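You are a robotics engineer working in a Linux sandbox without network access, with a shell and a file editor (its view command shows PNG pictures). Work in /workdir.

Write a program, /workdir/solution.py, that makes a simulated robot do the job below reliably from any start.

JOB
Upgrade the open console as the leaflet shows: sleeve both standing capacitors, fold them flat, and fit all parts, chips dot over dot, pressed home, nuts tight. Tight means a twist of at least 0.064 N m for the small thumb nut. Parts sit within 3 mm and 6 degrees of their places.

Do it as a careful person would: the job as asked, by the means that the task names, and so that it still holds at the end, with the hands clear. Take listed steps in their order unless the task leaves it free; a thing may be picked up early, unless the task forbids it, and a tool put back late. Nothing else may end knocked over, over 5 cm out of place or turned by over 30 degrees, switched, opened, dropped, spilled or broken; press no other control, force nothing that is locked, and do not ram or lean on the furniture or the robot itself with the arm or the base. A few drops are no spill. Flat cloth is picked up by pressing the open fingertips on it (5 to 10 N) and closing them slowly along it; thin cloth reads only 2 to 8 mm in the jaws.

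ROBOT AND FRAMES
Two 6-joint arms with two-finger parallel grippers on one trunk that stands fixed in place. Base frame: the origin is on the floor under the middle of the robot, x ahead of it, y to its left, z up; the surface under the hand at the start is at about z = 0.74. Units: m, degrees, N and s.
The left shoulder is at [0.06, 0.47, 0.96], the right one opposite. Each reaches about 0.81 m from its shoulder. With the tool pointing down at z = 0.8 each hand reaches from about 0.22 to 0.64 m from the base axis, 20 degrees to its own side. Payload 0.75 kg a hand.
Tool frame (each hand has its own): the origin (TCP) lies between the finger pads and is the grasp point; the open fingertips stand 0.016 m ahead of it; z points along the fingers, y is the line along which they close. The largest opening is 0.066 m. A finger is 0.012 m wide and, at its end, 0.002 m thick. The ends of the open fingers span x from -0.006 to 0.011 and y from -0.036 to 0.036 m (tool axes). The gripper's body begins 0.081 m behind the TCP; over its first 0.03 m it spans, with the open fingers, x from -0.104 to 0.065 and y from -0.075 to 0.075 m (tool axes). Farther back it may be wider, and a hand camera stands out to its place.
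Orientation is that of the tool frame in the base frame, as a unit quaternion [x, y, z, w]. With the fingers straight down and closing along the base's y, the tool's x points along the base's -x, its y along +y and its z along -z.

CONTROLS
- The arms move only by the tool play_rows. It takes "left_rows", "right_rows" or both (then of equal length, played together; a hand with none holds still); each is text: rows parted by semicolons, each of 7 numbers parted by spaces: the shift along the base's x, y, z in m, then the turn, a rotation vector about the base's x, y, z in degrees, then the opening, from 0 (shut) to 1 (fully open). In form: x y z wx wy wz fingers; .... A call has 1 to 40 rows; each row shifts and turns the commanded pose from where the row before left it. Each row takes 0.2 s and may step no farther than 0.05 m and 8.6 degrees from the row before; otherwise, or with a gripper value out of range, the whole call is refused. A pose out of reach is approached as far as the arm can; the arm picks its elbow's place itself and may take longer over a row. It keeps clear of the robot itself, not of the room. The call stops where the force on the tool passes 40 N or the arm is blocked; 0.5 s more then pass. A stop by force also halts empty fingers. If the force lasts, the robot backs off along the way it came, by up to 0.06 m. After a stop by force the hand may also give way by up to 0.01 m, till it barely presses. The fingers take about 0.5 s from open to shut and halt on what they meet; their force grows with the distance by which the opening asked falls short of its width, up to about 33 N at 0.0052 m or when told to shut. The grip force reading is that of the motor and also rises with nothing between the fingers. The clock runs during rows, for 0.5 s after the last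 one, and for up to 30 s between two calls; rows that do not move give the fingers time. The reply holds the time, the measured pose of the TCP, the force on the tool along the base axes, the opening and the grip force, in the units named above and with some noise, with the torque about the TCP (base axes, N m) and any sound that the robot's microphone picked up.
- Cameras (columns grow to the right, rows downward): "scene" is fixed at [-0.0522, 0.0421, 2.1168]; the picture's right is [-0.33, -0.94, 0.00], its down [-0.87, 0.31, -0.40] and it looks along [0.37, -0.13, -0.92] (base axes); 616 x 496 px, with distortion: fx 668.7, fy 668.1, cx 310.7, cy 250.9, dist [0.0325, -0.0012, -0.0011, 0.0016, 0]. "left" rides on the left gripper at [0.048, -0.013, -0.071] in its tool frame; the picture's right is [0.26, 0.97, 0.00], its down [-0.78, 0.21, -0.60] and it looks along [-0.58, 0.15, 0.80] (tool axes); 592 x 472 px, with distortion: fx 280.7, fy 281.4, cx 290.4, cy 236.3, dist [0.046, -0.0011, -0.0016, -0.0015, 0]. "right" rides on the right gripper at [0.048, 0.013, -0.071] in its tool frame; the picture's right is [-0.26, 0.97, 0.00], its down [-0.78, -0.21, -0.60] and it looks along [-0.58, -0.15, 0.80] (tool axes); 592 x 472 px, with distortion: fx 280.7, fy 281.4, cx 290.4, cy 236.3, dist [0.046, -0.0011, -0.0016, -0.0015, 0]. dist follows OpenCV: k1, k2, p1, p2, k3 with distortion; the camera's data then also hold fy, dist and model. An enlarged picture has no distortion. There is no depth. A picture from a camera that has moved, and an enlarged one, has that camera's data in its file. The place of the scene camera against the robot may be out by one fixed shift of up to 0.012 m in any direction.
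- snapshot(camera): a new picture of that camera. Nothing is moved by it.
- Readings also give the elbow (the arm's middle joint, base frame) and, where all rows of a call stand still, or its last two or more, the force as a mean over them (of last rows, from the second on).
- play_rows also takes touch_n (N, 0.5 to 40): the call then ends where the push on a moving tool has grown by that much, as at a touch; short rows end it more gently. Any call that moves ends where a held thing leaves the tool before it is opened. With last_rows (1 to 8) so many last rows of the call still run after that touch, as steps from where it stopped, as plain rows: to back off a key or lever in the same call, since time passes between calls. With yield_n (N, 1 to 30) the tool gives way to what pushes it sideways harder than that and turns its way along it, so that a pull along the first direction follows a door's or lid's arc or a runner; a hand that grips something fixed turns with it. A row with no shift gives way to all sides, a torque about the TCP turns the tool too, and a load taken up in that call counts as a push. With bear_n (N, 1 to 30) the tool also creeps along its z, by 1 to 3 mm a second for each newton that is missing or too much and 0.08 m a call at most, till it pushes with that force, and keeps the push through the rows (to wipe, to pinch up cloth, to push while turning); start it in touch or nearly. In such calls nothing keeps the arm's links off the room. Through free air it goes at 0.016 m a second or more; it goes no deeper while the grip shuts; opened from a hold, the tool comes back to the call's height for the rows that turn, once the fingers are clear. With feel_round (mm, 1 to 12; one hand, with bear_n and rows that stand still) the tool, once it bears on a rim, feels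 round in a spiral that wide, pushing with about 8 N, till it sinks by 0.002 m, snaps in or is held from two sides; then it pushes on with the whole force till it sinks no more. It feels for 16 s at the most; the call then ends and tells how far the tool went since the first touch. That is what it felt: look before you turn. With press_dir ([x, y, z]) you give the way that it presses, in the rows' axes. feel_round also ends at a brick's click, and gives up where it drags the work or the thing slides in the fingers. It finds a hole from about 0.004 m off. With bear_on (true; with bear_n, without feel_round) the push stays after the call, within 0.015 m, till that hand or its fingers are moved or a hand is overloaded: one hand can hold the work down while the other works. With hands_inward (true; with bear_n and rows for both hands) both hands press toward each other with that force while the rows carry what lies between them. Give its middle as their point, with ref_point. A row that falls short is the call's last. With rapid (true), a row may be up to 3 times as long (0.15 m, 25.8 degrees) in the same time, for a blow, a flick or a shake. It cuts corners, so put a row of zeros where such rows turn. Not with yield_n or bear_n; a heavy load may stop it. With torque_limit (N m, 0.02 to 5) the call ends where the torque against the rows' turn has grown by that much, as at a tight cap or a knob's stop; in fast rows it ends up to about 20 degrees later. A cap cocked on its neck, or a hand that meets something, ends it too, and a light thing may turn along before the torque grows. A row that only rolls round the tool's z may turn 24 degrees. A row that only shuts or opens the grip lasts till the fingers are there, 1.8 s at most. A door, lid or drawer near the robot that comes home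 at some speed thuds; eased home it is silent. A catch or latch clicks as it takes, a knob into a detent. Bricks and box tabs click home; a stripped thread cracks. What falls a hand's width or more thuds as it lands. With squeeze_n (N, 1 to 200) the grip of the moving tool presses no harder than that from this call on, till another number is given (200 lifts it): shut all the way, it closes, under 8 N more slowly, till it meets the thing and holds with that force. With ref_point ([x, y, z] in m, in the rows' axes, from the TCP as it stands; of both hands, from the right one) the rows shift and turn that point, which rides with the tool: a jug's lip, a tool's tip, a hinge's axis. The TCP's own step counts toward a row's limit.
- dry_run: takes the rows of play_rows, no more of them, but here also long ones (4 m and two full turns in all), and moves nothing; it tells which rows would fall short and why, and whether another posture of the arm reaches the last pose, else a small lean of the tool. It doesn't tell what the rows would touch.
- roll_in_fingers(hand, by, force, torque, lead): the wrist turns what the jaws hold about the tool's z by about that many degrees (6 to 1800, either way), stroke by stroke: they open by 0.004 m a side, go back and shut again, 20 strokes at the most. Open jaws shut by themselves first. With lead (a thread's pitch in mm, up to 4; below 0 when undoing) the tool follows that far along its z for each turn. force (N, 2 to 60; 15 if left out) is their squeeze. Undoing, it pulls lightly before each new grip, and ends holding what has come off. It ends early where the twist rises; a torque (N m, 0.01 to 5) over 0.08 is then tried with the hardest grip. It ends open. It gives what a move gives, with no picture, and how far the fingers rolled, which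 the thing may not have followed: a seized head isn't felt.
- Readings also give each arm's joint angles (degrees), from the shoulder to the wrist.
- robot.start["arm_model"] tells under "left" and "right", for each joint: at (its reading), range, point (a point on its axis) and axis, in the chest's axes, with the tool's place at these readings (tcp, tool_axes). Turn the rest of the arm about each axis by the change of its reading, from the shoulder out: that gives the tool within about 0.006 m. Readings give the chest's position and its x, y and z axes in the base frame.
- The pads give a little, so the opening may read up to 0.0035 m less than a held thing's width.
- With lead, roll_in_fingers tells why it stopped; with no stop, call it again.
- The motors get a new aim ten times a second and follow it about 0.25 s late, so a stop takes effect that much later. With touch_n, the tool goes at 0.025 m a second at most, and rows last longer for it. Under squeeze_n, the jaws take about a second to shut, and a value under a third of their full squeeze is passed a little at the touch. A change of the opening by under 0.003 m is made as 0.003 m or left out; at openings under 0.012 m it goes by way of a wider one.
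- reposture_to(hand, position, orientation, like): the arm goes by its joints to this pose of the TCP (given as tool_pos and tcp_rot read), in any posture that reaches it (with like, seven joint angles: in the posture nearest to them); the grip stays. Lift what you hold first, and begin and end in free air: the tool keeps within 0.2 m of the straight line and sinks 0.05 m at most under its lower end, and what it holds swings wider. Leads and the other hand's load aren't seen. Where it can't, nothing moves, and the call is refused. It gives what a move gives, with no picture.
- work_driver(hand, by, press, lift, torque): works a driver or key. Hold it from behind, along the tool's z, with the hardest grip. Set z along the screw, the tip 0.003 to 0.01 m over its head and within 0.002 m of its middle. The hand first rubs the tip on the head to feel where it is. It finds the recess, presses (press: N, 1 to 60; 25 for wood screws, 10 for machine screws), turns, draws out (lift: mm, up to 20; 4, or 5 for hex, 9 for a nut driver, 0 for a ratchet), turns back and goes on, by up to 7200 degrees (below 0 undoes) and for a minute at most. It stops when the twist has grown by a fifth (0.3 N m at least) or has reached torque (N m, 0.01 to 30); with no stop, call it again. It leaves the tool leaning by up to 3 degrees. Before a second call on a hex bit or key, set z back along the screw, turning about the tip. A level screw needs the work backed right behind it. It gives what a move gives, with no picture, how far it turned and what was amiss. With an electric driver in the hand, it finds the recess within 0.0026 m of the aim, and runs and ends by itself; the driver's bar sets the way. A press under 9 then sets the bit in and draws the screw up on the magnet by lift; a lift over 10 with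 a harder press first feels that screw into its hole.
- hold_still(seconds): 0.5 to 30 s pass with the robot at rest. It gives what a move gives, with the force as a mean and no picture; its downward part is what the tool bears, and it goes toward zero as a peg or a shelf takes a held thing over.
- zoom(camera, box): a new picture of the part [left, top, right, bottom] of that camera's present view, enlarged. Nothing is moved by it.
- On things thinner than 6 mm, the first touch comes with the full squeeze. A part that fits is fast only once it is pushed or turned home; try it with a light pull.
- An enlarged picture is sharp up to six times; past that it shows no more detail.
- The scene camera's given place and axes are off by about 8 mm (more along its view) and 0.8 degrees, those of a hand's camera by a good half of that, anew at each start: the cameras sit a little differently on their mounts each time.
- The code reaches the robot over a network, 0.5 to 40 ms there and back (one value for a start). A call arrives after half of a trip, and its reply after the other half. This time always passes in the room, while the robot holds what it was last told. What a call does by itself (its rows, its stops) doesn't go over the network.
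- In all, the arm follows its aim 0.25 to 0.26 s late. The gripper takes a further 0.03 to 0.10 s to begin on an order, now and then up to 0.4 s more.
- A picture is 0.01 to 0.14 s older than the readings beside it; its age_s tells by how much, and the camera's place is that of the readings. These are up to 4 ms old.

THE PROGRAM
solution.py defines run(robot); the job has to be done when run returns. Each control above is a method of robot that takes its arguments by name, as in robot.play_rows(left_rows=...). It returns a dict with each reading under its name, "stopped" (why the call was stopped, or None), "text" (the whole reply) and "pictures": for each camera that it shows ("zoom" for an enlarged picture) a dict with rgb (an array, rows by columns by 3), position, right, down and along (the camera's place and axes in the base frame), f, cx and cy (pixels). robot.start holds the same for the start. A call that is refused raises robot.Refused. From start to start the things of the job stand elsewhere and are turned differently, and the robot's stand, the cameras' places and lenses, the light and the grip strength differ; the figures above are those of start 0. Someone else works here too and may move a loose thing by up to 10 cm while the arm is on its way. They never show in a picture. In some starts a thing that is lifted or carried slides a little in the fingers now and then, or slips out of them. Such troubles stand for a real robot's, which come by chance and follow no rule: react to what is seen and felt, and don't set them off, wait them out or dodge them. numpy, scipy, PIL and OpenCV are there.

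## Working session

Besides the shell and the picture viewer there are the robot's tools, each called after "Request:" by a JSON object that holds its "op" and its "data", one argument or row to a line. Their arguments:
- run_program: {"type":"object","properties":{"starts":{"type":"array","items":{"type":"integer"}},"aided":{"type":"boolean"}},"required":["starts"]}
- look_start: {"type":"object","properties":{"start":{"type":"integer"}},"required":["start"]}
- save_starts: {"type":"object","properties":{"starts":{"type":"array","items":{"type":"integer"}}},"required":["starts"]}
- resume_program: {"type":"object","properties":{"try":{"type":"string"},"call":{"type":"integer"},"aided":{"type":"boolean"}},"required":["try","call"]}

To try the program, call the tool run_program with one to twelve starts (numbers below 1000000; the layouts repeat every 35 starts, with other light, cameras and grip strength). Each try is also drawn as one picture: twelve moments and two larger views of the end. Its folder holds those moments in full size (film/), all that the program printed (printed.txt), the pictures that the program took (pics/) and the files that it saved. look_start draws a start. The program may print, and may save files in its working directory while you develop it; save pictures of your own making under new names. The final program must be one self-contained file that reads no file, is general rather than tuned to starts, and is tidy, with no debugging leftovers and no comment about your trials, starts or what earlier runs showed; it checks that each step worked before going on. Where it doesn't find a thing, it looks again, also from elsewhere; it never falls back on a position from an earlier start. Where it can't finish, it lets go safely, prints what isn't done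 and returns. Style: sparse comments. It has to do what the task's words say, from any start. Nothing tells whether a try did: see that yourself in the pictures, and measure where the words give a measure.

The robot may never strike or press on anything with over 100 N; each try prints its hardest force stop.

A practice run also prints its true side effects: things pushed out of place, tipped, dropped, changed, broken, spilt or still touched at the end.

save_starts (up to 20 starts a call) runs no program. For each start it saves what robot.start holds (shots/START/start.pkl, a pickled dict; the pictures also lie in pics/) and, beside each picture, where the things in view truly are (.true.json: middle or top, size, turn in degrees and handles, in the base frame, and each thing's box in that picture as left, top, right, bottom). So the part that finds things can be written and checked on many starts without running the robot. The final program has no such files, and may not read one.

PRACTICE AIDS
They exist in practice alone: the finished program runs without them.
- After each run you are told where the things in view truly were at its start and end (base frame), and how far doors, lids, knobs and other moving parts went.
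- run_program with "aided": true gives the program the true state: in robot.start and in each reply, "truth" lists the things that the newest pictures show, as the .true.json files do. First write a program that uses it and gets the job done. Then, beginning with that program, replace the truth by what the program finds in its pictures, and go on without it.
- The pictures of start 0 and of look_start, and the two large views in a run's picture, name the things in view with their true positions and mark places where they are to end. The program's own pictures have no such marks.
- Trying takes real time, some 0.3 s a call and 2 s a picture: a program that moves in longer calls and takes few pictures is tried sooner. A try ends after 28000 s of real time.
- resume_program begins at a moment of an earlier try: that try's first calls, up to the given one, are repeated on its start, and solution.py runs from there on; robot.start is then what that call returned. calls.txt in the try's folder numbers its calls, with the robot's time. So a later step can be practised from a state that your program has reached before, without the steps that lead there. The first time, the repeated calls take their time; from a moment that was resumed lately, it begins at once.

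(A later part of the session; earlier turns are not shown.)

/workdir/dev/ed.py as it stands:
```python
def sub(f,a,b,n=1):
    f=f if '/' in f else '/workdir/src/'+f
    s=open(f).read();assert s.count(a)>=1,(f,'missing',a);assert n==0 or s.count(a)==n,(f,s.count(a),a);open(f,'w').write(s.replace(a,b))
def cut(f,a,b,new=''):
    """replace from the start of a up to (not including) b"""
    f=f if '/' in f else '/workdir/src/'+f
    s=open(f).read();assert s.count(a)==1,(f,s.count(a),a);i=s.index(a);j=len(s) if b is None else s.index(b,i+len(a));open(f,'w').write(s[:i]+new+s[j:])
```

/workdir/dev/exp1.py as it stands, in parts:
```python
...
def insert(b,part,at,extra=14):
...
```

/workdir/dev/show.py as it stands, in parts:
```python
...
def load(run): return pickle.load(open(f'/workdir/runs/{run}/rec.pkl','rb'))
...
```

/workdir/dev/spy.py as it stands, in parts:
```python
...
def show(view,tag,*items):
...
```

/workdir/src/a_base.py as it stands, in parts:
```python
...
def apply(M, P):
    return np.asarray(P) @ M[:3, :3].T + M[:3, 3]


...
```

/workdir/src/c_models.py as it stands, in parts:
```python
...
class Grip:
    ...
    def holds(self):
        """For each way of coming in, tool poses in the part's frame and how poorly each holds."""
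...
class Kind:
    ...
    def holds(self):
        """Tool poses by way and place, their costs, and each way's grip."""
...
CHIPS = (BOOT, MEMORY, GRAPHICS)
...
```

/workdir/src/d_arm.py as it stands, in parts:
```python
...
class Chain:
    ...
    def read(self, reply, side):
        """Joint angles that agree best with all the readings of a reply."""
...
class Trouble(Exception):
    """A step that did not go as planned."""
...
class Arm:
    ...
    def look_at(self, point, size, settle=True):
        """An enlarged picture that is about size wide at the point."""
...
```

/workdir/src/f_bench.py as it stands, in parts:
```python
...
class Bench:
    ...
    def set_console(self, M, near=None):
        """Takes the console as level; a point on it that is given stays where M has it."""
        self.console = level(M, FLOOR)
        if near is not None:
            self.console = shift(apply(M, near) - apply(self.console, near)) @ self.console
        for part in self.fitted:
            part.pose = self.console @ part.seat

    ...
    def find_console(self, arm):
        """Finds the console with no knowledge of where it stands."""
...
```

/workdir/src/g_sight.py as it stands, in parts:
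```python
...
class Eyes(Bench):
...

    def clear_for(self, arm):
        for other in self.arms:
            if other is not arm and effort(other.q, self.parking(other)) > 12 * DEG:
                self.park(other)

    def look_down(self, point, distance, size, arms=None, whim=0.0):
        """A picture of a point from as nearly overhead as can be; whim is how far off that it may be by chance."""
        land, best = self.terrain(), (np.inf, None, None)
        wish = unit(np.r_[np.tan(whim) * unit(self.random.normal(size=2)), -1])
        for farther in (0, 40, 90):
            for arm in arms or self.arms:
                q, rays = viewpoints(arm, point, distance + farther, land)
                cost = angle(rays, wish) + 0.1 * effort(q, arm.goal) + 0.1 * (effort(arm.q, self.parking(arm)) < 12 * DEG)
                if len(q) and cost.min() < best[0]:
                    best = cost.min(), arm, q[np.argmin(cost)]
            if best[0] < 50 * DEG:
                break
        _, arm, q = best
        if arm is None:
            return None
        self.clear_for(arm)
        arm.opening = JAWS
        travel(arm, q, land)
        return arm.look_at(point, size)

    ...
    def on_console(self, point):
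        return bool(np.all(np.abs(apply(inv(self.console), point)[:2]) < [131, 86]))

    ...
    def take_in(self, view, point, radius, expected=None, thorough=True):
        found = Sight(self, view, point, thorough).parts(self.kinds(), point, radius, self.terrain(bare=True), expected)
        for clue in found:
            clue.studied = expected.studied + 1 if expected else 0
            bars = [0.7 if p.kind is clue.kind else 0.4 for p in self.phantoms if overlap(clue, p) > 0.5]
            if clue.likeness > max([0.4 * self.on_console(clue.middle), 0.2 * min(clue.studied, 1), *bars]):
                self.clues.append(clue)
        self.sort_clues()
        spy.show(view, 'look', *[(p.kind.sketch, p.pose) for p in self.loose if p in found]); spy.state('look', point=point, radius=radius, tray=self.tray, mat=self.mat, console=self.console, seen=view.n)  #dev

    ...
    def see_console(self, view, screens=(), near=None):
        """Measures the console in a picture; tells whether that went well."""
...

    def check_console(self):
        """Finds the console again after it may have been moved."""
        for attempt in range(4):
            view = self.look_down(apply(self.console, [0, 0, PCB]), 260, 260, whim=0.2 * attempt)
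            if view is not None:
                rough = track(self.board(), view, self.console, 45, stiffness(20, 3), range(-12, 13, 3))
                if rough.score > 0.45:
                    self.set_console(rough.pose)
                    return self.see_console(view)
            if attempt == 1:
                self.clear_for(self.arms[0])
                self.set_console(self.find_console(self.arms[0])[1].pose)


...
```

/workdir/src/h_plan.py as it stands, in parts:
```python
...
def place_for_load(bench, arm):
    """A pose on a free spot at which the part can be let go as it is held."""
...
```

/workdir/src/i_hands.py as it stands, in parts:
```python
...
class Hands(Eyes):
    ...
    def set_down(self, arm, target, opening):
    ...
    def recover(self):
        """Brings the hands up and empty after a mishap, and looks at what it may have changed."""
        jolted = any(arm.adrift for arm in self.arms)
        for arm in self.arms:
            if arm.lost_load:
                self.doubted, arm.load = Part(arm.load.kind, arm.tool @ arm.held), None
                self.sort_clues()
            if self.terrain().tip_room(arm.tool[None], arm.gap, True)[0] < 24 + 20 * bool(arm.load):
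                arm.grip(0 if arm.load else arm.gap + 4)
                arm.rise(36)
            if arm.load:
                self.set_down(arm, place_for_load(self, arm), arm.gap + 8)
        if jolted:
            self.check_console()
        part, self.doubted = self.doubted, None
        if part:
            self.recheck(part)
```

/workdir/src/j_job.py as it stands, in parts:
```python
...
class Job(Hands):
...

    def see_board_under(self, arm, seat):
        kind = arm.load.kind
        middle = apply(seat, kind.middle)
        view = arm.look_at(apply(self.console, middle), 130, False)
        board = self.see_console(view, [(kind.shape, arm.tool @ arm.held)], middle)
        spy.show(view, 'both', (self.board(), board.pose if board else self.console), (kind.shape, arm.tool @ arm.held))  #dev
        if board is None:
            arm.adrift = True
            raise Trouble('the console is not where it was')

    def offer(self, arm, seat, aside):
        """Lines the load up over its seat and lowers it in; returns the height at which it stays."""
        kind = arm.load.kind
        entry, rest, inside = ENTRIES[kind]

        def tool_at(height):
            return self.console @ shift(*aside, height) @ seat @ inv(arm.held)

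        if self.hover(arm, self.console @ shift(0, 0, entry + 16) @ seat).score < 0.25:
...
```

```bash
cd /workdir && cat src/d_arm.py
```

```text
from c_models import *


# ---------------------------------------------------------------- kinematics
# Joint vector: heading, shoulder, elbow, forearm roll, wrist pitch, hand roll.

def spin(axis, a):
    R = np.zeros(np.shape(a) + (3, 3))
    j, k = (axis + 1) % 3, (axis + 2) % 3
    R[..., axis, axis] = 1
    R[..., j, j] = R[..., k, k] = np.cos(a)
    R[..., k, j], R[..., j, k] = np.sin(a), -np.sin(a)
    return R


class Chain:
    """The arm as its motors read it."""

    def __init__(self, start, side):
        model = start['arm_model'][side]
        at = np.array(model['point']) * 1000
        self.shoulder = at[1] + np.array(start['chest position']) * 1000
        self.upper, self.fore = norm(at[3] - at[1]), norm(at[5] - at[3])
        self.hand = norm(np.array(model['tcp']) * 1000 - at[5])
        self.sign = np.sign(model['axis'][0][2])
        outward = rot(EZ, self.sign * model['at'][0] * DEG) @ EX
        self.lean = np.arctan2((at[3] - at[1]) @ outward, (at[3] - at[1])[2]) - model['at'][1] * DEG

    def frames(self, q):
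        """Tool pose, and each joint's axis and a point on it."""
        heading = spin(2, q[0])
        elbow = self.shoulder + heading @ spin(1, q[1] + self.lean)[:, 2] * self.upper
        fore = heading @ spin(1, q[1] + q[2])
        wrist = elbow + fore[:, 2] * self.fore
        rolled = fore @ spin(2, q[3])
        R = rolled @ spin(1, q[4]) @ spin(2, q[5])
        axes = np.array([EZ, heading[:, 1], heading[:, 1], fore[:, 2], rolled[:, 1], R[:, 2]])
        points = np.array([self.shoulder, self.shoulder, elbow, wrist, wrist, wrist])
        return pose(R, wrist + R[:, 2] * self.hand), axes, points

    def tool(self, q):
        return self.frames(q)[0]

    def jacobian(self, q):
        M, axes, points = self.frames(q)
        return np.r_[np.cross(axes, M[:3, 3] - points).T, axes.T]

    def joints(self, M):
        """Joint angles for one tool pose or many; NaN where it is too far."""
        w = M[..., :3, 3] - self.hand * M[..., :3, 2] - self.shoulder
        r, d = norm(w[..., :2]), norm(w)
        c = (self.upper ** 2 + d * d - self.fore ** 2) / (2 * self.upper * d)
        a = np.arctan2(r, w[..., 2]) - np.arccos(np.where(np.abs(c) < 1, c, np.nan))
        b = np.arctan2(r - self.upper * np.sin(a), w[..., 2] - self.upper * np.cos(a))
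        heading = np.arctan2(w[..., 1], w[..., 0])
        W = np.swapaxes(spin(2, heading) @ spin(1, b), -1, -2) @ M[..., :3, :3]
        return np.stack([heading, a - self.lean, b - a + self.lean, np.arctan2(W[..., 1, 2], W[..., 0, 2]),
                         np.arccos(np.clip(W[..., 2, 2], -1, 1)), np.arctan2(W[..., 2, 1], -W[..., 2, 0])], -1)

    def lead(self, q, slack):
        """The command that holds the joints at q, each at a share (-1 to 1) of its friction."""
        M, axes, points = self.frames(q)
        upper, fore, hand = np.diff([*points[1:4], M[:3, 3]], axis=0) @ [np.cos(q[0]), np.sin(q[0]), 0] / 300
        wrist = 0.28 * axes[3:5] @ np.cross(EZ, M[:3, 2])
        sag = np.array([0, -upper - 0.68 * fore - 0.36 * hand, -0.4 * fore - 0.1 * hand, *wrist, 0]) * DEG
        return q + sag + slack * (FRICTION + np.abs(sag) * [0, 0.46, 0.1, 0, 0, 0])

    def read(self, reply, side):
        """Joint angles that agree best with all the readings of a reply."""
        angles = np.array(reply[side + '_joint angles'])[[0, 1, 3, 4, 5, 6]] * DEG
        q = angles * [self.sign, 1, 1, self.sign, 1, self.sign]
        M, axes, points = self.frames(q)
        R = Rotation.from_quat(reply[side + '_tcp_rot']).as_matrix()
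        elbow = np.cross(axes, points[2] - points).T * (np.arange(6) < 2)
        J = np.r_[self.jacobian(q), elbow, np.eye(6)]
        miss = np.r_[np.array(reply[side + '_tool_pos']) * 1000 - M[:3, 3], rotvec(R @ M[:3, :3].T),
                     np.array(reply[side + '_elbow']) * 1000 - points[2], np.zeros(6)]
        w = 1 / np.repeat([0.08, 0.06 * DEG, 0.1, 0.05 * DEG], [3, 3, 3, 6])
        return q + np.linalg.lstsq(J * w[:, None], miss * w, rcond=None)[0]


LOWEST = np.array([-100, -60, 34, -115, 14, -165]) * DEG
HIGHEST = np.array([100, 66, 150, 115, 118, 165]) * DEG
FRICTION = np.array([0.1, 0.47, 0.27, 0.06, 0.1, 0.09]) * DEG
GIVE = np.array([0.4, 0.21, 0.18, 0.9, 0.9, 2.0]) * DEG / 1000
JAWS = 66.0


class Trouble(Exception):
    """A step that did not go as planned."""


class Hopeless(Trouble):
    """A step that is not worth another try."""


class Arm:
    """One arm: moves it in spite of friction, and learns from pictures where it truly is."""

    def __init__(self, robot, side):
        self.robot, self.side = robot, side
        self.chain = Chain(robot.start, side)
        self.offsets, self.base, self.sightings, self.heard = np.zeros(6), np.eye(4), [], []
        self.note(robot.start)
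        self.mount = inv(self.chain.tool(self.q)) @ camera_pose(robot.start['pictures'][side])
        self.opening, self.load, self.slipped = JAWS, None, False
        self.lose_aim()

    def note(self, reply):
        self.reply, self.q = reply, self.chain.read(reply, self.side)
        self.gap = reply[self.side + '_finger_gap'] * 1000
        self.force, self.torque = np.array(reply[self.side + '_force']), np.array(reply[self.side + '_ft_torque'])
        self.heard += sounds(reply)

    def lose_aim(self):
        self.goal, self.trim, self.slack = self.q.copy(), np.zeros(6), np.zeros(6)
        self.aim, self.adrift = self.command(), True

    def tool_at(self, q):
        return self.base @ self.chain.tool(q + self.offsets)

    @property
    def tool(self):
        return self.tool_at(self.q)

    @property
    def tips(self):
        return apply(self.tool, TIP_MIDDLE)

    @property
    def lost_load(self):
        return self.load is not None and (self.slipped or self.gap < 2.5)

    def solve(self, M):
        return self.chain.joints(inv(self.base) @ M) - self.offsets

    def reaches(self, q, spare=0.0):
        return np.all((q > LOWEST + spare) & (q < HIGHEST - spare), -1)

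    def repose(self, q):
        """Goes to a pose in free air in a way that makes the commanded pose known."""
        M = self.chain.tool(self.chain.lead(q, 0))
        like = np.insert(q * [self.chain.sign, 1, 1, self.chain.sign, 1, self.chain.sign], 2, 0) / DEG
        try:
            self.note(self.robot.reposture_to(hand=self.side, position=list(M[:3, 3] / 1000), like=list(like),
                                              orientation=list(Rotation.from_matrix(M[:3, :3]).as_quat())))
        except self.robot.Refused:
            return
        self.lose_aim()
        if not self.reply['stopped']:
            self.aim, self.adrift = M, False

    def send(self, aims, pace=1.0, rest=0, **options):
        """Plays rows through the commanded poses; pace is the share of the longest allowed row."""
        rows = []
        for M in aims:
            move, turn = M[:3, 3] - self.aim[:3, 3], rotvec(M[:3, :3] @ self.aim[:3, :3].T) / DEG
            n = int(max(norm(move) / 49, norm(turn) / 8.5) / pace) + 1
            rows += [np.r_[move / 1000, turn] / n] * n
            self.aim = M
        rows += [np.zeros(6)] * rest
        for first in range(0, len(rows), 40):
            text = ';'.join(' '.join(f'{v:.6f}' for v in (*row, np.clip(self.opening / JAWS, 0, 1))) for row in rows[first:first + 40])
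            self.note(self.robot.play_rows(**{self.side + '_rows': text}, **options))
            if self.reply['stopped'] or 'out of reach' in self.reply['text']:
                self.lose_aim()
                self.slipped |= 'left the tool' in self.reply['text']
                raise Trouble(self.reply['stopped'] or 'out of reach')

    def through(self, qs, pace=1.0, rest=1, learn=1.0):
        """Moves through joint poses, leading each joint by its friction; learn is the weight on a miss in height."""
        aims, far = [], np.max(np.abs(qs[-1] - self.goal)) > 6 * DEG
        self.trim *= np.clip(1.2 - np.max(np.abs(qs[-1] - self.goal)) / (20 * DEG), 0, 1)
        for q in qs:
            way = np.clip((q - self.goal) / (0.12 * DEG), -1, 1)
            self.slack = self.slack + np.abs(way) * (np.sign(way) - self.slack)
            self.goal = q
            aims.append(self.command())
        self.send(aims, pace, rest)
        if learn is not None:
            self.correct(0.8 if far else 0.55, learn)

    def tip_jacobian(self):
        J = self.chain.jacobian(self.q)
        J[:3] += np.cross(J[3:].T, TIP * self.chain.tool(self.q)[:3, 2]).T
        return J

    def correct(self, gain, height=1.0, rest=1.0):
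        """Trims the command against what the fingertips miss of their goal, mostly with the wrist."""
        J = self.tip_jacobian()
        miss = np.clip(J @ (self.goal - self.q), -5, 5) * [rest, rest, height, rest, rest, rest]
        ready = (np.array([0.12, 0.3, 0.1, 0.5, 0.5, 0.5]) * DEG) ** 2
        tolerance = np.diag(np.array([0.25, 0.25, 1.2, 0.4 * DEG, 0.4 * DEG, 0.3 * DEG]) ** 2)
        self.trim = np.clip(self.trim + gain * ready * (J.T @ np.linalg.solve(J * ready @ J.T + tolerance, miss)),
                            -2 * DEG, 2 * DEG)

    def command(self, extra=0.0):
        return self.chain.tool(self.chain.lead(self.goal, self.slack) + self.trim + extra)

    def sway(self, radius):
        """Circles the fingertips twice, by the joints that have little friction."""
        turns = np.linspace(0, 4 * np.pi, 21)[1:]
        offsets = np.array([np.cos(turns), np.sin(turns)]) * radius * np.sin(turns / 4)
        J, ready = self.tip_jacobian()[:2], np.array([0.15, 0, 0, 1, 1, 0])
        self.send([self.command(step) for step in ready * (np.linalg.solve(J * ready @ J.T, offsets).T @ J)], rest=1)

    def relax(self):
        """Takes off any push without moving."""
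        self.goal, self.slack = self.q.copy(), np.zeros(6)
        self.send([self.command()], rest=1)

    def line(self, M, step=12.0, **how):
        """Moves the tool along a straight line."""
        here = self.tool_at(self.goal)
        far, turn = apart(here, M)
        n = int(max(far / step, turn / (6 * DEG))) + 1
        qs = self.solve(np.array([blend(here, M, (k + 1) / n) for k in range(n)]))
        if not np.all(self.reaches(qs, -3.5 * DEG)):
            raise Trouble('out of reach')
        self.through(qs, **how)

    def rise(self, height):
        goal = shift(0, 0, height) @ self.tool
        if self.reaches(self.solve(goal), -3 * DEG):
            self.line(goal, learn=None)
        else:
            self.through([self.q + np.array([0, -1, 0, 0, 1, 0]) * height / 480], learn=None)

    def roll(self, q, to, pace=2.7, rest=1, **options):
        """Holds the arm at q and rolls the hand, which shakes the friction off the other joints."""
        turn = to - self.goal[5]
        n = int(abs(turn) / (8.5 * pace * DEG)) + 1
        self.goal, self.slack = np.r_[q[:5], self.goal[5]], np.zeros(6)
        aims = [self.command() @ pose(rot(EZ, turn * k / n)) for k in range(n + 1)]
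        self.goal[5] = to
        self.send(aims, pace + 0.01, rest, **options)

    def twist(self, anew=False):
        """The torque with which the hand turns clockwise about the fingers."""
        if anew:
            self.send([], rest=4)
        spy.log('twist', self.q[5] / DEG, -self.torque @ self.chain.tool(self.q)[:3, 2], (self.goal - self.q)[5] / DEG, self.gap)  #dev
        return -self.torque @ self.chain.tool(self.q)[:3, 2]

    def grip(self, opening, squeeze=None, rest=2):
        self.opening = float(np.clip(opening, 0, JAWS))
        self.send([], rest=rest, **({'squeeze_n': squeeze} if squeeze else {}))

    def push(self, force, **options):
        """Pushes down with the fingertips at their goal."""
        M, axes, points = self.chain.frames(self.goal)
        levers = np.cross(axes, apply(M, TIP_MIDDLE) - points) @ self.base[:3, :3].T
        torques = -force * levers[:, 2]
        self.slack = np.where(np.abs(torques) > 300, np.sign(torques), self.slack)
        self.send([self.command(GIVE * torques)], 0.25, 3, **options)

    def look(self, box=(0, 0, 592, 472), settle=True):
        if settle:
            self.note(self.robot.hold_still(seconds=0.5))
        reply = self.robot.zoom(camera=self.side, box=[int(round(v)) for v in box])
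        self.heard += sounds(reply)
        view = View(reply['pictures']['zoom'], self.tool @ self.mount)
        block_fingers(view, self.mount, self.gap)
        spy.keep(view, self)  #dev
        return view

    def look_at(self, point, size, settle=True):
        """An enlarged picture that is about size wide at the point."""
        lens = self.robot.start['pictures'][self.side]
        height, width = lens['rgb'].shape[:2]
        c = apply(inv(self.tool @ self.mount), point)
        u = c[:2] / max(c[2], 1) * lens['f'] + [lens['cx'], lens['cy']]
        share = np.clip(size * lens['f'] / max(c[2], 1) / height, 1 / 6, 1)
        extent = share * np.array([width, height])
        corner = np.clip(u - extent / 2, 0, [width, height] - extent)
        return self.look(np.r_[corner, corner + extent], settle)

    def find_mount(self):
        """Measures where the camera sits on the hand from the outline of the fingers."""
        shots = []
        for opening in (22, JAWS):
            self.grip(opening)
            view = self.look(settle=False)
            view.blocked[:] = 0
            view.camera = self.mount
            shots.append((FingerOutline(self.gap), view))
        steps = np.stack(np.meshgrid(*[np.arange(-24, 24.1, 1.5)] * 3), -1).reshape(-1, 3)
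        score = -0.001 * norm(steps)
        for outline, view in shots:
            matcher = Matcher(view, 5)
            P, along, out, tone = (v[::3] for v in outline.edges(None)[:4])
            n = project_edges(view, inv(self.mount), P, along, out)[2]
            for point, way in zip(P, n):
                score += matcher.support(view.project(point + steps), way, -1) / len(P)
        best = None
        for k in np.argsort(-score)[[0, 5, 20]]:
            M = shift(steps[k])
            for reach in (12, 6):
                prior, scores = stiffness(6, 0.5), []
                for outline, view in shots:
                    fit = fit_edges(outline, view, M, reach, prior, M if scores else shift(steps[k]))
                    M, prior = fit.pose, prior + fit.info
                    scores.append(fit.score)
            if best is None or sum(scores) > best[0]:
                best = sum(scores), M
        spy.log('mount', best[0], (inv(best[1]) @ self.mount)[:3, 3])  #dev
        if best[0] > 1.2:
            self.mount = inv(best[1]) @ self.mount
        return best[0] > 1.2

    def learn(self, tool, info):
        """Takes in a true tool pose, with its information in the tool's axes, for the present readings."""
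        self.sightings.append((self.q, tool, info))
        prior = np.r_[np.array([1.2, 0.7, 0.9, 3, 2, 3]) * DEG, 60, 60, 1.5, np.array([0.15, 0.15, 10]) * DEG] ** -2
        about = shift(450, 0, 750)
        x = np.r_[self.offsets, untwist(inv(about) @ self.base @ about)]
        for _ in range(4):
            A, b = np.diag(prior), -prior * x
            for q, true, weight in self.sightings:
                M = self.tool_at(q)
                back = np.kron(np.eye(2), M[:3, :3].T)
                moved = np.eye(6)
                moved[:3, 3:] = np.cross(np.eye(3), M[:3, 3] - about[:3, 3]).T
                turned = np.kron(np.eye(2), self.base[:3, :3]) @ self.chain.jacobian(q + self.offsets)
                J, miss = back @ np.c_[turned, moved], untwist(inv(M) @ true)
                weight = weight / (1 + (miss @ weight @ miss / 40 if len(self.sightings) > 3 else 0))
                A, b = A + J.T @ weight @ J, b + J.T @ weight @ miss
            x = x + np.linalg.solve(A, b)
            self.offsets, self.base = x[:6], about @ twist(x[6:]) @ inv(about)


def sounds(reply):
    return re.findall(r'\w+', ' '.join(re.findall(r'^heard: (.*)', reply['text'], re.M)))


def camera_pose(picture):
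    u, _, v = np.linalg.svd(np.array([picture['right'], picture['down'], picture['along']]).T)
    return pose(u @ v, np.array(picture['position']) * 1000)


def carried(info, X):
    """The information on a pose M, restated for the pose M X."""
    A = np.kron(np.eye(2), X[:3, :3])
    A[:3, 3:] = np.cross(X[:3, 3], X[:3, :3].T).T
    return A.T @ info @ A
```

```bash
cd /workdir && grep -A14 "survey" runs/012_start0/printed.txt | head -40; sed -n 104,122p src/j_job.py; grep -n "def judge" -A32 src/g_paint.py
```

```text
    def put_in(self, arm, seat):
        """Offers the load to its seat till it goes in or stays behind there."""
        kind = arm.load.kind
        entry, _, inside = ENTRIES[kind]
        arm.heard = []
        for attempt in range(5):
            try:
                left = self.offer(arm, seat, self.random.normal(0, 0.5, 2) * (attempt > 1))
                if left < inside or (kind in SNAPPING and 'snap' in arm.heard):
                    return
                arm.rise(max(entry + 12 - left, 8))
            except Trouble:
                if arm.lost_load and apart(arm.tool @ arm.held, self.console @ seat)[0] < entry + 26:
                    spy.log('stayed behind', kind.name, arm.gap)  #dev
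                    return
                raise
        raise Trouble(f'the {kind.name} does not go in')

    def count_in(self, n, part):
187:    def judge(self, kind, fit):
188-        """Weighs an exact fit, also by its edges and by its dot or hole."""
189-        part = self.weigh(kind, fit.pose)
190-        mark = mark_shows(self.view, kind, fit.pose)
191-        part.worth = (part.worth + EDGE_BONUS * odds(kind, fit.pose) * max(fit.score - 0.5, 0) * fit.seen) * (0.6 if mark is False else 1)
192-        part.dotted = bool(mark)
193-        part.score = fit.score  #dev
194-        size = kind.shape.hi - kind.shape.lo
195-        length = fit.pose[:3, np.argmax(size)]
196-        if not mark and np.abs(length @ self.rim_ways).max() > 0.985:
197-            # The shadow of the tray's rim goes on beyond the ends, but a part does not.
198-            part.worth -= max(0, *[self.weigh(kind, shift(side * size.max() * length) @ fit.pose, 1).worth for side in (-1, 1)])
199-        return part
200-
201-    def polish(self, kind, M, tilt=3):
202-        return self.judge(kind, fit_edges(kind.shape, self.view, M, 2 * self.scale, about_middle(kind, M, (3, 3, 1), (tilt, tilt, 6))))
203-
204-    def trace(self, part, terrain):
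205-        """Weighed fits of a part that is expected near a known pose."""
206-        kind, fits = part.kind, []
207-        for M in (part.pose, *settle(kind, part.pose, terrain)):
208-            M = track(kind.shape, self.view, M, 9, about_middle(kind, M, (3, 3, 1.5), (4, 4, 6)), range(-16, 17, 8), grain=0.5).pose
209-            fits += [self.polish(kind, N) for N in (M, settle(kind, M, terrain)[-1])]
210-        return [max(fits, key=lambda f: f.worth)]
211-
212-    def guesses(self, kind, point, radius):
213-        """Rough poses of parts that may lie within the radius of a point."""
214-        grain = max(1.2, kind.radius / 14)
215-        n, margin = int(radius / grain), int(kind.radius / grain) + 1
216-        steps = np.arange(-n - margin, n + margin + 1) * grain
217-        grid = np.stack(np.meshgrid(point[0] + steps, point[1] - steps, [point[2] + 6]), -1)[:, :, 0]
218-        u, inner = self.small.project(grid), grid[margin:-margin, margin:-margin]
219-        maps = functools.cache(lambda k: sample(cv2.blur(self.evidence[k], (3, 3)), u) * np.float32(self.small.free(u, 0)))
```

```bash
cd /workdir && cat src/e_room.py src/h_plan.py
```

```text
from d_arm import *


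# ---------------------------------------------------------------- room for the hand

def finger_points(levels, step):
    rings = []
    for z in levels:
        d = TIP - z
        lo, hi = (-2 - 0.364 * d, 0.09 * d, z), (8.8 + 0.2 * d + 0.5 * max(d - 50, 0), min(2 + 0.44 * d, 32), z)
        P = lattice(lo, hi, step)
        rings.append(P[np.any((P <= lo)[:, :2] | (P >= hi)[:, :2], 1)])
    return np.concatenate(rings)


FINGER_END = finger_points((16, 13, 9, 5, 0, -5, -10, -16), 3.2)
FINGER_ROOT = finger_points((-24, -34, -44, -56, -70), 11)
HAND_BODY = np.concatenate([lattice((-38, -75, -111), (38, 75, -79), 16), lattice((-106, -24, -140), (-45, 24, -93), 16),
                            lattice((38, -28, -95), (62, 28, -66), 16), lattice((-42, -42, -240), (42, 42, -130), 45)])


class Terrain:
    """Heights over the table, on a grid of one millimetre."""

    ORIGIN, SIZE = np.array([100, -760]), (850, 1460)

    def __init__(self, level):
        self.fine = np.full(self.SIZE, level, np.float32) if np.isscalar(level) else level.copy()
        self._wide = None

    def raise_to(self, points, height):
        hull = cv2.convexHull(np.round((points[:, :2] - self.ORIGIN)[:, ::-1]).astype(np.int32))
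        (x0, y0), (x1, y1) = np.maximum(hull.min((0, 1)), 0), np.maximum(hull.max((0, 1)) + 1, 0)
        patch = self.fine[y0:y1, x0:x1]
        if patch.size:
            np.maximum(patch, cv2.fillConvexPoly(np.zeros_like(patch), hull - [x0, y0], float(height)), out=patch)
        self._wide = None

    def add(self, pieces, M):
        for p in pieces:
            if not p.flat:
                P = apply(M, p.points)
                self.raise_to(P, P[:, 2].max())

    def height(self, P, wide=False):
        if wide and self._wide is None:
            self._wide = cv2.dilate(self.fine, np.ones((17, 17), np.uint8))
        i = np.clip((P[..., 0] - self.ORIGIN[0] + 0.5).astype(int), 0, self.SIZE[0] - 1)
        j = np.clip((P[..., 1] - self.ORIGIN[1] + 0.5).astype(int), 0, self.SIZE[1] - 1)
        return (self._wide if wide else self.fine)[i, j]

    def over(self, tools, points, wide):
        """How high above the terrain the lowest of the points stands, for each tool pose."""
        lowest, points = np.zeros(len(tools)), np.c_[points, np.ones(len(points))].astype(np.float32)
        for k in range(0, len(tools), 200):
            P = points @ np.swapaxes(tools[k:k + 200, :3], 1, 2).astype(np.float32)
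            lowest[k:k + 200] = np.min(P[..., 2] - self.height(P, wide), 1)
        return lowest

    def body_room(self, tools, gap):
        return self.over(tools, np.concatenate([HAND_BODY] + both_fingers(FINGER_ROOT, gap)), True)

    def tip_room(self, tools, gap, wide=False):
        return self.over(tools, np.concatenate(both_fingers(FINGER_END[::3 if wide else 1], gap)), wide)

    def room(self, tools, gap, load=None):
        room = np.minimum(self.body_room(tools, gap), self.tip_room(tools, gap, True))
        return room if load is None else np.minimum(room, self.over(tools, load, True))


def poses(R, p):
    M = np.zeros((len(R), 4, 4))
    M[:, :3, :3], M[:, :3, 3], M[:, 3, 3] = R, p, 1
    return M


def hand_turns(leans, headings=12, rolls=18):
    """Orientations of a hand that points down, or leans by one of the given angles."""
    out = [rot([np.cos(a), np.sin(a), 0], lean * DEG) @ spin(2, np.arange(rolls) * 2 * np.pi / rolls) @ rot(EY, np.pi)
           for lean in leans for a in np.arange(headings if lean else 1) * 2 * np.pi / headings]
    return np.concatenate(out)


def effort(q, since):
    return np.max(np.abs(q - since) * [1.5, 1.5, 1, 1, 1, 1], -1)


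def travel(arm, q, terrain, load=None):
    """Moves by the joints to q, over everything in between."""
    up, home = np.array([0, -1, 0, 0, 1, 0]), np.array([0, -8, 100, 0, 85, 0]) * DEG

    def leg(a, b, step):
        return np.linspace(a, b, int(np.max(np.abs(b - a)) / (step * DEG)) + 2)[1:]

    def room(qs, land=terrain):
        return land.room(np.array([arm.tool_at(x) for x in qs]), max(arm.gap, arm.opening), load)

    def rows(a, b):
        tools = [arm.chain.tool(x) for x in [a, *leg(a, b, 3)]]
        steps = np.array([apart(A, B) for A, B in zip(tools, tools[1:])]) / [46, 8 * DEG]
        return np.linspace(a, b, int(steps.max() * len(steps)) + 2)[1:]

    if not arm.reaches(q, -3.5 * DEG):
        raise Trouble('out of reach')
    if arm.adrift and -10 < room([arm.q])[0] <= 22:
        arm.rise(34)
    if arm.adrift and room([arm.q])[0] > 22:
        arm.repose(arm.q)
    ends = room([arm.goal, q])
    short = effort(q, arm.goal) < 12 * DEG
    needs = min(ends[0] - 2, 10), min(ends.min() - 2, 12) if short else 24, min(ends[1] - 2, 10)
    lands = terrain, terrain if short else Terrain(np.maximum(terrain.fine, FLOOR + 16)), terrain
    best = np.inf, None
    for draw_in, lift in itertools.product((0, 0.3, 0.7), np.array([0, 2.5, 5, 8, 12, 17, 24]) * DEG):
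        a, b = (np.clip(x + lift * up, np.minimum(LOWEST, x), np.maximum(HIGHEST, x)) for x in (arm.goal, q))
        c, d = (x + draw_in * (home - x) * [0, 1, 1, 0, 1, 0] for x in (a, b))
        stops = arm.goal, a, c, d, b, q
        legs = [(x, y, k) for x, y, k in zip(stops, stops[1:], (0, 1, 1, 1, 2)) if np.any(x != y)]
        lack = sum(np.clip(needs[k] - room(leg(x, y, 2), lands[k]), 0, 40).sum() for x, y, k in legs)
        if lack < best[0]:
            best = lack, legs
        if lack == 0:
            break
    spy.log('tight travel', best[0], ends) if best[0] else None  #dev
    if best[0] > 400:
        raise Trouble('no free way for the arm')
    ways = [rows(x, y) for x, y, _ in best[1]]
    arm.through([x for way in ways for x in (*way, way[-1])] or [q])


def viewpoints(arm, point, distance, terrain, load=None, pixel=(0.0, -0.42)):
    """Joint poses that show the point clear of the fingers, and how far from straight down each looks."""
    R = hand_turns((0, 10, 20, 30, 42))
    ray = arm.mount[:3, :3] @ unit(np.r_[pixel, 1])
    tools = poses(R, point - R @ (arm.mount[:3, 3] + distance * ray))
    q = arm.solve(tools)
    good = np.flatnonzero(arm.reaches(q, 2 * DEG) & (np.abs(q[:, 3]) < 70 * DEG))
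    good = good[terrain.room(tools[good], JAWS, load) > 14] if len(good) else good
    return q[good], R[good] @ ray
from g_sight import *


# ---------------------------------------------------------------- choosing how to hold a part

TIP_CORNERS = np.array([[x, y, TIP] for x in (-2, 8.8) for y in (0, 2)])
HAND_OUTLINE = np.concatenate([corners((-38, -75, -111), (38, 75, -79)), corners((-106, -24, -140), (-45, 24, -93)),
                               corners((38, -28, -95), (62, 28, -66)), corners((-42, -42, -240), (42, 42, -130))])
MARGINS = ((5.0, 0.0), (3.0, 0.25), (1.6, 0.7))


class NoHold(Trouble):
    """The fingers have no room at a part."""


def hand_cost(arm, tools, terrain, gap, rise=30.0, lean_cost=0.7):
    """How awkward each tool pose is, coming down from above; infinite where it can't be done."""
    cost = np.full(len(tools), np.inf)
    lean = np.arccos(np.clip(-tools[:, 2, 2], -1, 1))
    k = np.flatnonzero(lean < 72 * DEG)
    q, raised = arm.solve(tools[k]), arm.solve(shift(0, 0, rise) @ tools[k])
    fine = arm.reaches(q, 0.5 * DEG) & arm.reaches(raised, 0.5 * DEG)
    k, q = k[fine], q[fine]
    fine = terrain.over(tools[k], HAND_OUTLINE, True) > 4
    k, q = k[fine], q[fine] / DEG
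    room = terrain.body_room(tools[k], gap)
    strain = (np.maximum(56 - q[:, 2], 0) / 24) ** 2 + (np.maximum(np.abs(q[:, 3]) - 50, 0) / 60) ** 2
    strain += 3 * np.maximum(0.17 - unit(tools[k, :3, :3] @ (arm.mount[:3, 3] - TIP_MIDDLE))[:, 2], 0)
    strain += (np.maximum(32 - q[:, 4], 0) / 18) ** 2 + (np.maximum(np.abs(q[:, 5]) - 120, 0) / 80) ** 2
    cost[k] = np.where(room > 4, strain + lean_cost * (lean[k] / (45 * DEG)) ** 2 + 3 / np.maximum(room, 1), np.inf)
    return cost


class Chances:
    """The cost of each hold on a part at one pose, and which of its like poses and which opening that takes."""

    def __init__(self, arm, kind, M, terrain, seat=False, floor=None, lean_cost=0.7):
        G, poor, grips = kind.holds()
        widths = np.array([g.width for g in grips])
        likes = M @ kind.likes[::1 if floor is None or not kind.round else 2]
        self.pose, self.likes = M, likes
        self.cost = np.full(poor.shape, np.inf)
        self.like, self.margin = np.zeros(poor.shape, int), np.zeros(poor.shape)
        for width in np.unique(widths):
            ways = np.flatnonzero((widths == width) & [g.fits or not seat for g in grips])
            tools = (likes[:, None] @ G[ways, 4]).reshape(-1, 4, 4)
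            coarse = hand_cost(arm, tools, terrain, min(width + 10, JAWS), lean_cost=lean_cost)
            coarse = (coarse + 3 * np.abs(tools[:, 2, 1]) * kind.round).reshape(len(likes), -1)
            for rank in np.argsort(coarse, 0)[:1 if floor is not None else 10]:
                use = np.isfinite(coarse[rank, np.arange(len(ways))])
                if use.any():
                    self._weigh(ways[use], rank[use], coarse[rank[use], np.flatnonzero(use)], G, width, terrain, floor)

    def _weigh(self, ways, like, coarse, G, width, terrain, floor):
        tools = (self.likes[like][:, None] @ G[ways]).reshape(-1, 4, 4)
        if floor is not None:
            tips = np.concatenate(both_fingers(TIP_CORNERS, width + 10))
            rooms = [np.min(tools[:, 2, :3] @ tips.T, 1) + tools[:, 2, 3] - floor]
        else:
            swept = [terrain.tip_room(tools, min(width + 2 * m, JAWS)) for m in (0, 1.6, 3.2, 5, 6.6)]
            rooms = [np.min(swept[:n], 0) for n in (5, 4, 3)]
        for room, (margin, extra) in zip(rooms, MARGINS):
            cost = np.where(room > -0.2, extra + 0.3 / (np.maximum(room, 0) + 0.7), np.inf).reshape(len(ways), -1)
            cost = cost + coarse[:, None]
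            better = cost < self.cost[ways]
            for mine, new in ((self.cost, cost), (self.like, like[:, None]), (self.margin, margin)):
                mine[ways] = np.where(better, new, mine[ways])


class Move:
    """One hold on a part, from where it lies to its seat or to a free spot."""

    def __init__(self, arm, kind, start, end, index, final):
        G, _, grips = kind.holds()
        self.arm, self.hold, self.final = arm, G[index], final
        self.axis, self.width = grips[index[0]].axis, grips[index[0]].width
        self.like = inv(start.pose) @ start.likes[start.like[index]]
        self.target = end.likes[end.like[index]]
        self.openings = [min(self.width + 2 * c.margin[index], JAWS) for c in (start, end)]


def free_spots(terrain, mat, radius):
    """Level places with nothing near, and their heights."""
    grid = np.stack(np.meshgrid(np.arange(200, 640, 2.0), np.arange(-520, 440, 2.0), indexing='ij'), -1)
    height = terrain.height(grid)
    on_table = grid[..., 0] > mat[0, 3] - 186
    room = np.max([2 * cv2.distanceTransform(((height == z) & on_table).astype(np.uint8), cv2.DIST_L2, 5)
                   for z in (FLOOR, TABLE)], 0)
    spots = []
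    for wish in ((330, 0), (340, 130), (340, -140), (400, 230), (400, -260)):
        cost = norm(grid - wish) + 25 * (height == TABLE) + 4 * np.maximum(radius + 22 - room, 0)
        i, j = np.unravel_index(np.argmin(np.where(room > radius + 7, cost, np.inf)), cost.shape)
        if room[i, j] > radius + 7 and all(norm(grid[i, j] - s[:2]) > 30 for s in spots):
            spots.append(np.r_[grid[i, j], height[i, j]])
    return spots


def resting_places(bench, kind, terrain, headings=12):
    return [(pose(rot(EZ, turn * 2 * np.pi / headings), spot) @ rest, spot[2]) for spot in free_spots(terrain, bench.mat, kind.radius)
            for rest in kind.rests for turn in range(1 if kind.round and abs(rest[2, 2]) > 0.9 else headings)]


def place_for_load(bench, arm):
    """A pose on a free spot at which the part can be let go as it is held."""
    kind, terrain = arm.load.kind, bench.terrain()
    targets = [M @ like for M, _ in resting_places(bench, kind, terrain, 24) for like in kind.likes]
    odd, R = len(targets), (arm.tool @ arm.held)[:3, :3]
    targets += [pose(R, spot - R @ kind.middle * [1, 1, 0] - EZ * np.min(kind.outer @ R[2]))
                for spot in free_spots(terrain, bench.mat, kind.radius)]
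    targets = np.reshape(targets, (-1, 4, 4))
    tools = targets @ inv(arm.held)
    cost = hand_cost(arm, tools, terrain, arm.gap + 8) + norm(tools[:, :3, 3] - arm.tips) / 500 - 0.3 * targets[:, 2, 2]
    cost[odd:] += 4
    near = np.argsort(cost)[:300]
    cost = cost[near] + np.maximum(-terrain.tip_room(tools[near], arm.gap + 8), 0)
    if not np.isfinite(cost.min(initial=np.inf)):
        raise Trouble(f'no place for the {kind.name}')
    return targets[near[np.argmin(cost)]]


def plan(bench, part, seat, barred=()):
    """The first move of the cheapest way to the seat; with no seat, to a free spot, and chips face up."""
    kind, terrain = part.kind, bench.terrain([part])
    lean_cost = 2.0 if kind is NUT else 0.7
    G, poor, _ = kind.holds()
    starts = [Chances(arm, kind, part.pose, terrain) for arm in bench.arms]
    for start, arm in zip(starts, bench.arms):
        for side, tool in barred:
            near = np.einsum('ij,...ij', tool[:3, :3], start.likes[start.like][..., :3, :3] @ G[..., :3, :3]) > 2.9
            start.cost = start.cost + 1.5 * near * (side == arm.side)
    ends = [] if seat is None else [Chances(arm, kind, seat, terrain, True, lean_cost=lean_cost) for arm in bench.arms]
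    choices = [(starts[a].cost + poor + end.cost, a, end, True) for a, end in enumerate(ends)]
    if min([c[0].min() for c in choices], default=np.inf) > 4.0:
        places = resting_places(bench, kind, bench.terrain() if seat is None and kind not in CHIPS else terrain)
        stages = [[Chances(arm, kind, M, terrain, floor=floor) for arm in bench.arms] for M, floor in places]
        costs = np.array([[c.cost for c in stage] for stage in stages]).reshape(-1, 2, *poor.shape)
        direct = np.array([end.cost for end in ends]) if ends else np.inf
        left = np.array([0 if seat is None and (kind not in (*CHIPS, CARD) or M[2, 2] > 0.9) else np.inf for M, _ in places])
        for _ in range(3):
            onward = np.minimum(direct, np.min(costs + left[:, None, None, None], 0, initial=np.inf))
            left = np.minimum(left, 1.2 + np.min(costs + poor + onward, (1, 2, 3)))
        choices += [(starts[a].cost + poor + stage[a].cost + rest, a, stage[a], False)
                    for stage, rest in zip(stages, left) for a in (0, 1)]
    cost, a, end, final = min(choices, key=lambda c: c[0].min(), default=(np.array(np.inf), 0, None, False))
    if not np.isfinite(cost.min()):
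        raise NoHold(f'no way to hold the {kind.name}')
    index = np.unravel_index(np.argmin(cost), cost.shape)
    spy.log('plan', kind.name, bench.arms[a].side, 'final' if final else 'stage', cost.min(), starts[a].cost[index], poor[index], end.cost[index], 'tip', apply(G[index], TIP_MIDDLE), 'z', G[index][:3, 2], 'y', G[index][:3, 1])  #dev
    return Move(bench.arms[a], kind, starts[a], end, index, final)
```

```bash
cd /workdir && cat > /tmp/e1.py <<'EOF'
import sys; sys.path.insert(0,'dev')
from ed import *
sub('src/g_sight.py', """            for arm in arms or self.arms:
                q, rays""", """            for arm in arms or self.free_arms():
                q, rays""")
sub('src/g_sight.py', """    def clear_for(self, arm):""", """    def free_arms(self):
        return [arm for arm in self.arms if not arm.load]

    def clear_for(self, arm):""")
sub('src/g_sight.py', """            if clue.likeness > max([0.4 * self.on_console(clue.middle), 0.2 * min(clue.studied, 1), *bars]):
""", """            if self.on_console(clue.middle):
                bars += [0.4, 110 / clue.area * (clue.kind in CHIPS)]
            if clue.likeness > max([0.2 * min(clue.studied, 1), *bars]):
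""")
sub('src/g_sight.py', """    def check_console(self):""", """    def aim_at(self, arm, spot, size, settle=True):
        \"\"\"Measures the console round a spot on it, past what the arm holds.\"\"\"
        screens = [(arm.load.kind.shape, arm.tool @ arm.held)] if arm.load else []
        view = arm.look_at(apply(self.console, spot), size, settle)
        board = self.see_console(view, screens, spot)
        spy.show(view, 'both', (self.board(), self.console), *screens)  #dev
        if board is None:
            arm.adrift = True
            raise Trouble('the console is not where it was')

    def check_console(self):""")
sub('src/g_sight.py', """                self.clear_for(self.arms[0])
                self.set_console(self.find_console(self.arms[0])[1].pose)
""", """                arm = self.free_arms()[0]
                self.clear_for(arm)
                self.set_console(self.find_console(arm)[1].pose)
""")
sub('src/i_hands.py', """            if arm.load:
                self.set_down(arm, place_for_load(self, arm), arm.gap + 8)
        if jolted:
            self.check_console()
""", """        if jolted:
            self.check_console()
        for arm in self.arms:
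            if arm.load:
                self.clear_for(arm)
                self.set_down(arm, place_for_load(self, arm), arm.gap + 8)
""")
cut('src/j_job.py', "    def see_board_under(self, arm, seat):", "    def offer(self, arm, seat, aside):", "")
s=open('src/j_job.py').read()
print(s.count('see_board_under'))
EOF
python3 /tmp/e1.py; cat dev/ed.py; grep -n "def make_room" -A22 src/j_job.py
```

```text
2
def sub(f,a,b,n=1):
    f=f if '/' in f else '/workdir/src/'+f
    s=open(f).read();assert s.count(a)>=1,(f,'missing',a);assert n==0 or s.count(a)==n,(f,s.count(a),a);open(f,'w').write(s.replace(a,b))
def cut(f,a,b,new=''):
    """replace from the start of a up to (not including) b"""
    f=f if '/' in f else '/workdir/src/'+f
    s=open(f).read();assert s.count(a)==1,(f,s.count(a),a);i=s.index(a);j=len(s) if b is None else s.index(b,i+len(a));open(f,'w').write(s[:i]+new+s[j:])
50:    def make_room(self, part):
51-        """Looks again at a part that offers no hold, then clears its neighbours away, and at last distrusts it."""
52-        if part.studied < 2:
53-            return self.study(part)
54-        for other in sorted(self.loose, key=lambda p: norm(p.middle - part.middle) - p.kind.radius):
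55-            if other is not part and norm(other.middle - part.middle) < other.kind.radius + part.kind.radius + 14:
56-                with contextlib.suppress(NoHold):
57-                    return self.move_aside(other)
58-        self.phantoms.append(part)
59-        self.forget(part)
60-
61-    def offer(self, arm, seat, aside):
62-        """Lines the load up over its seat and lowers it in; returns the height at which it stays."""
63-        kind = arm.load.kind
64-        entry, rest, inside = ENTRIES[kind]
65-
66-        def tool_at(height):
67-            return self.console @ shift(*aside, height) @ seat @ inv(arm.held)
68-
69-        if self.hover(arm, self.console @ shift(0, 0, entry + 16) @ seat).score < 0.25:
70-            raise Trouble(f'the {kind.name} has turned in the fingers')
71-        for height in (entry + 9, entry + 5):
72-            if height < entry + 9:
```

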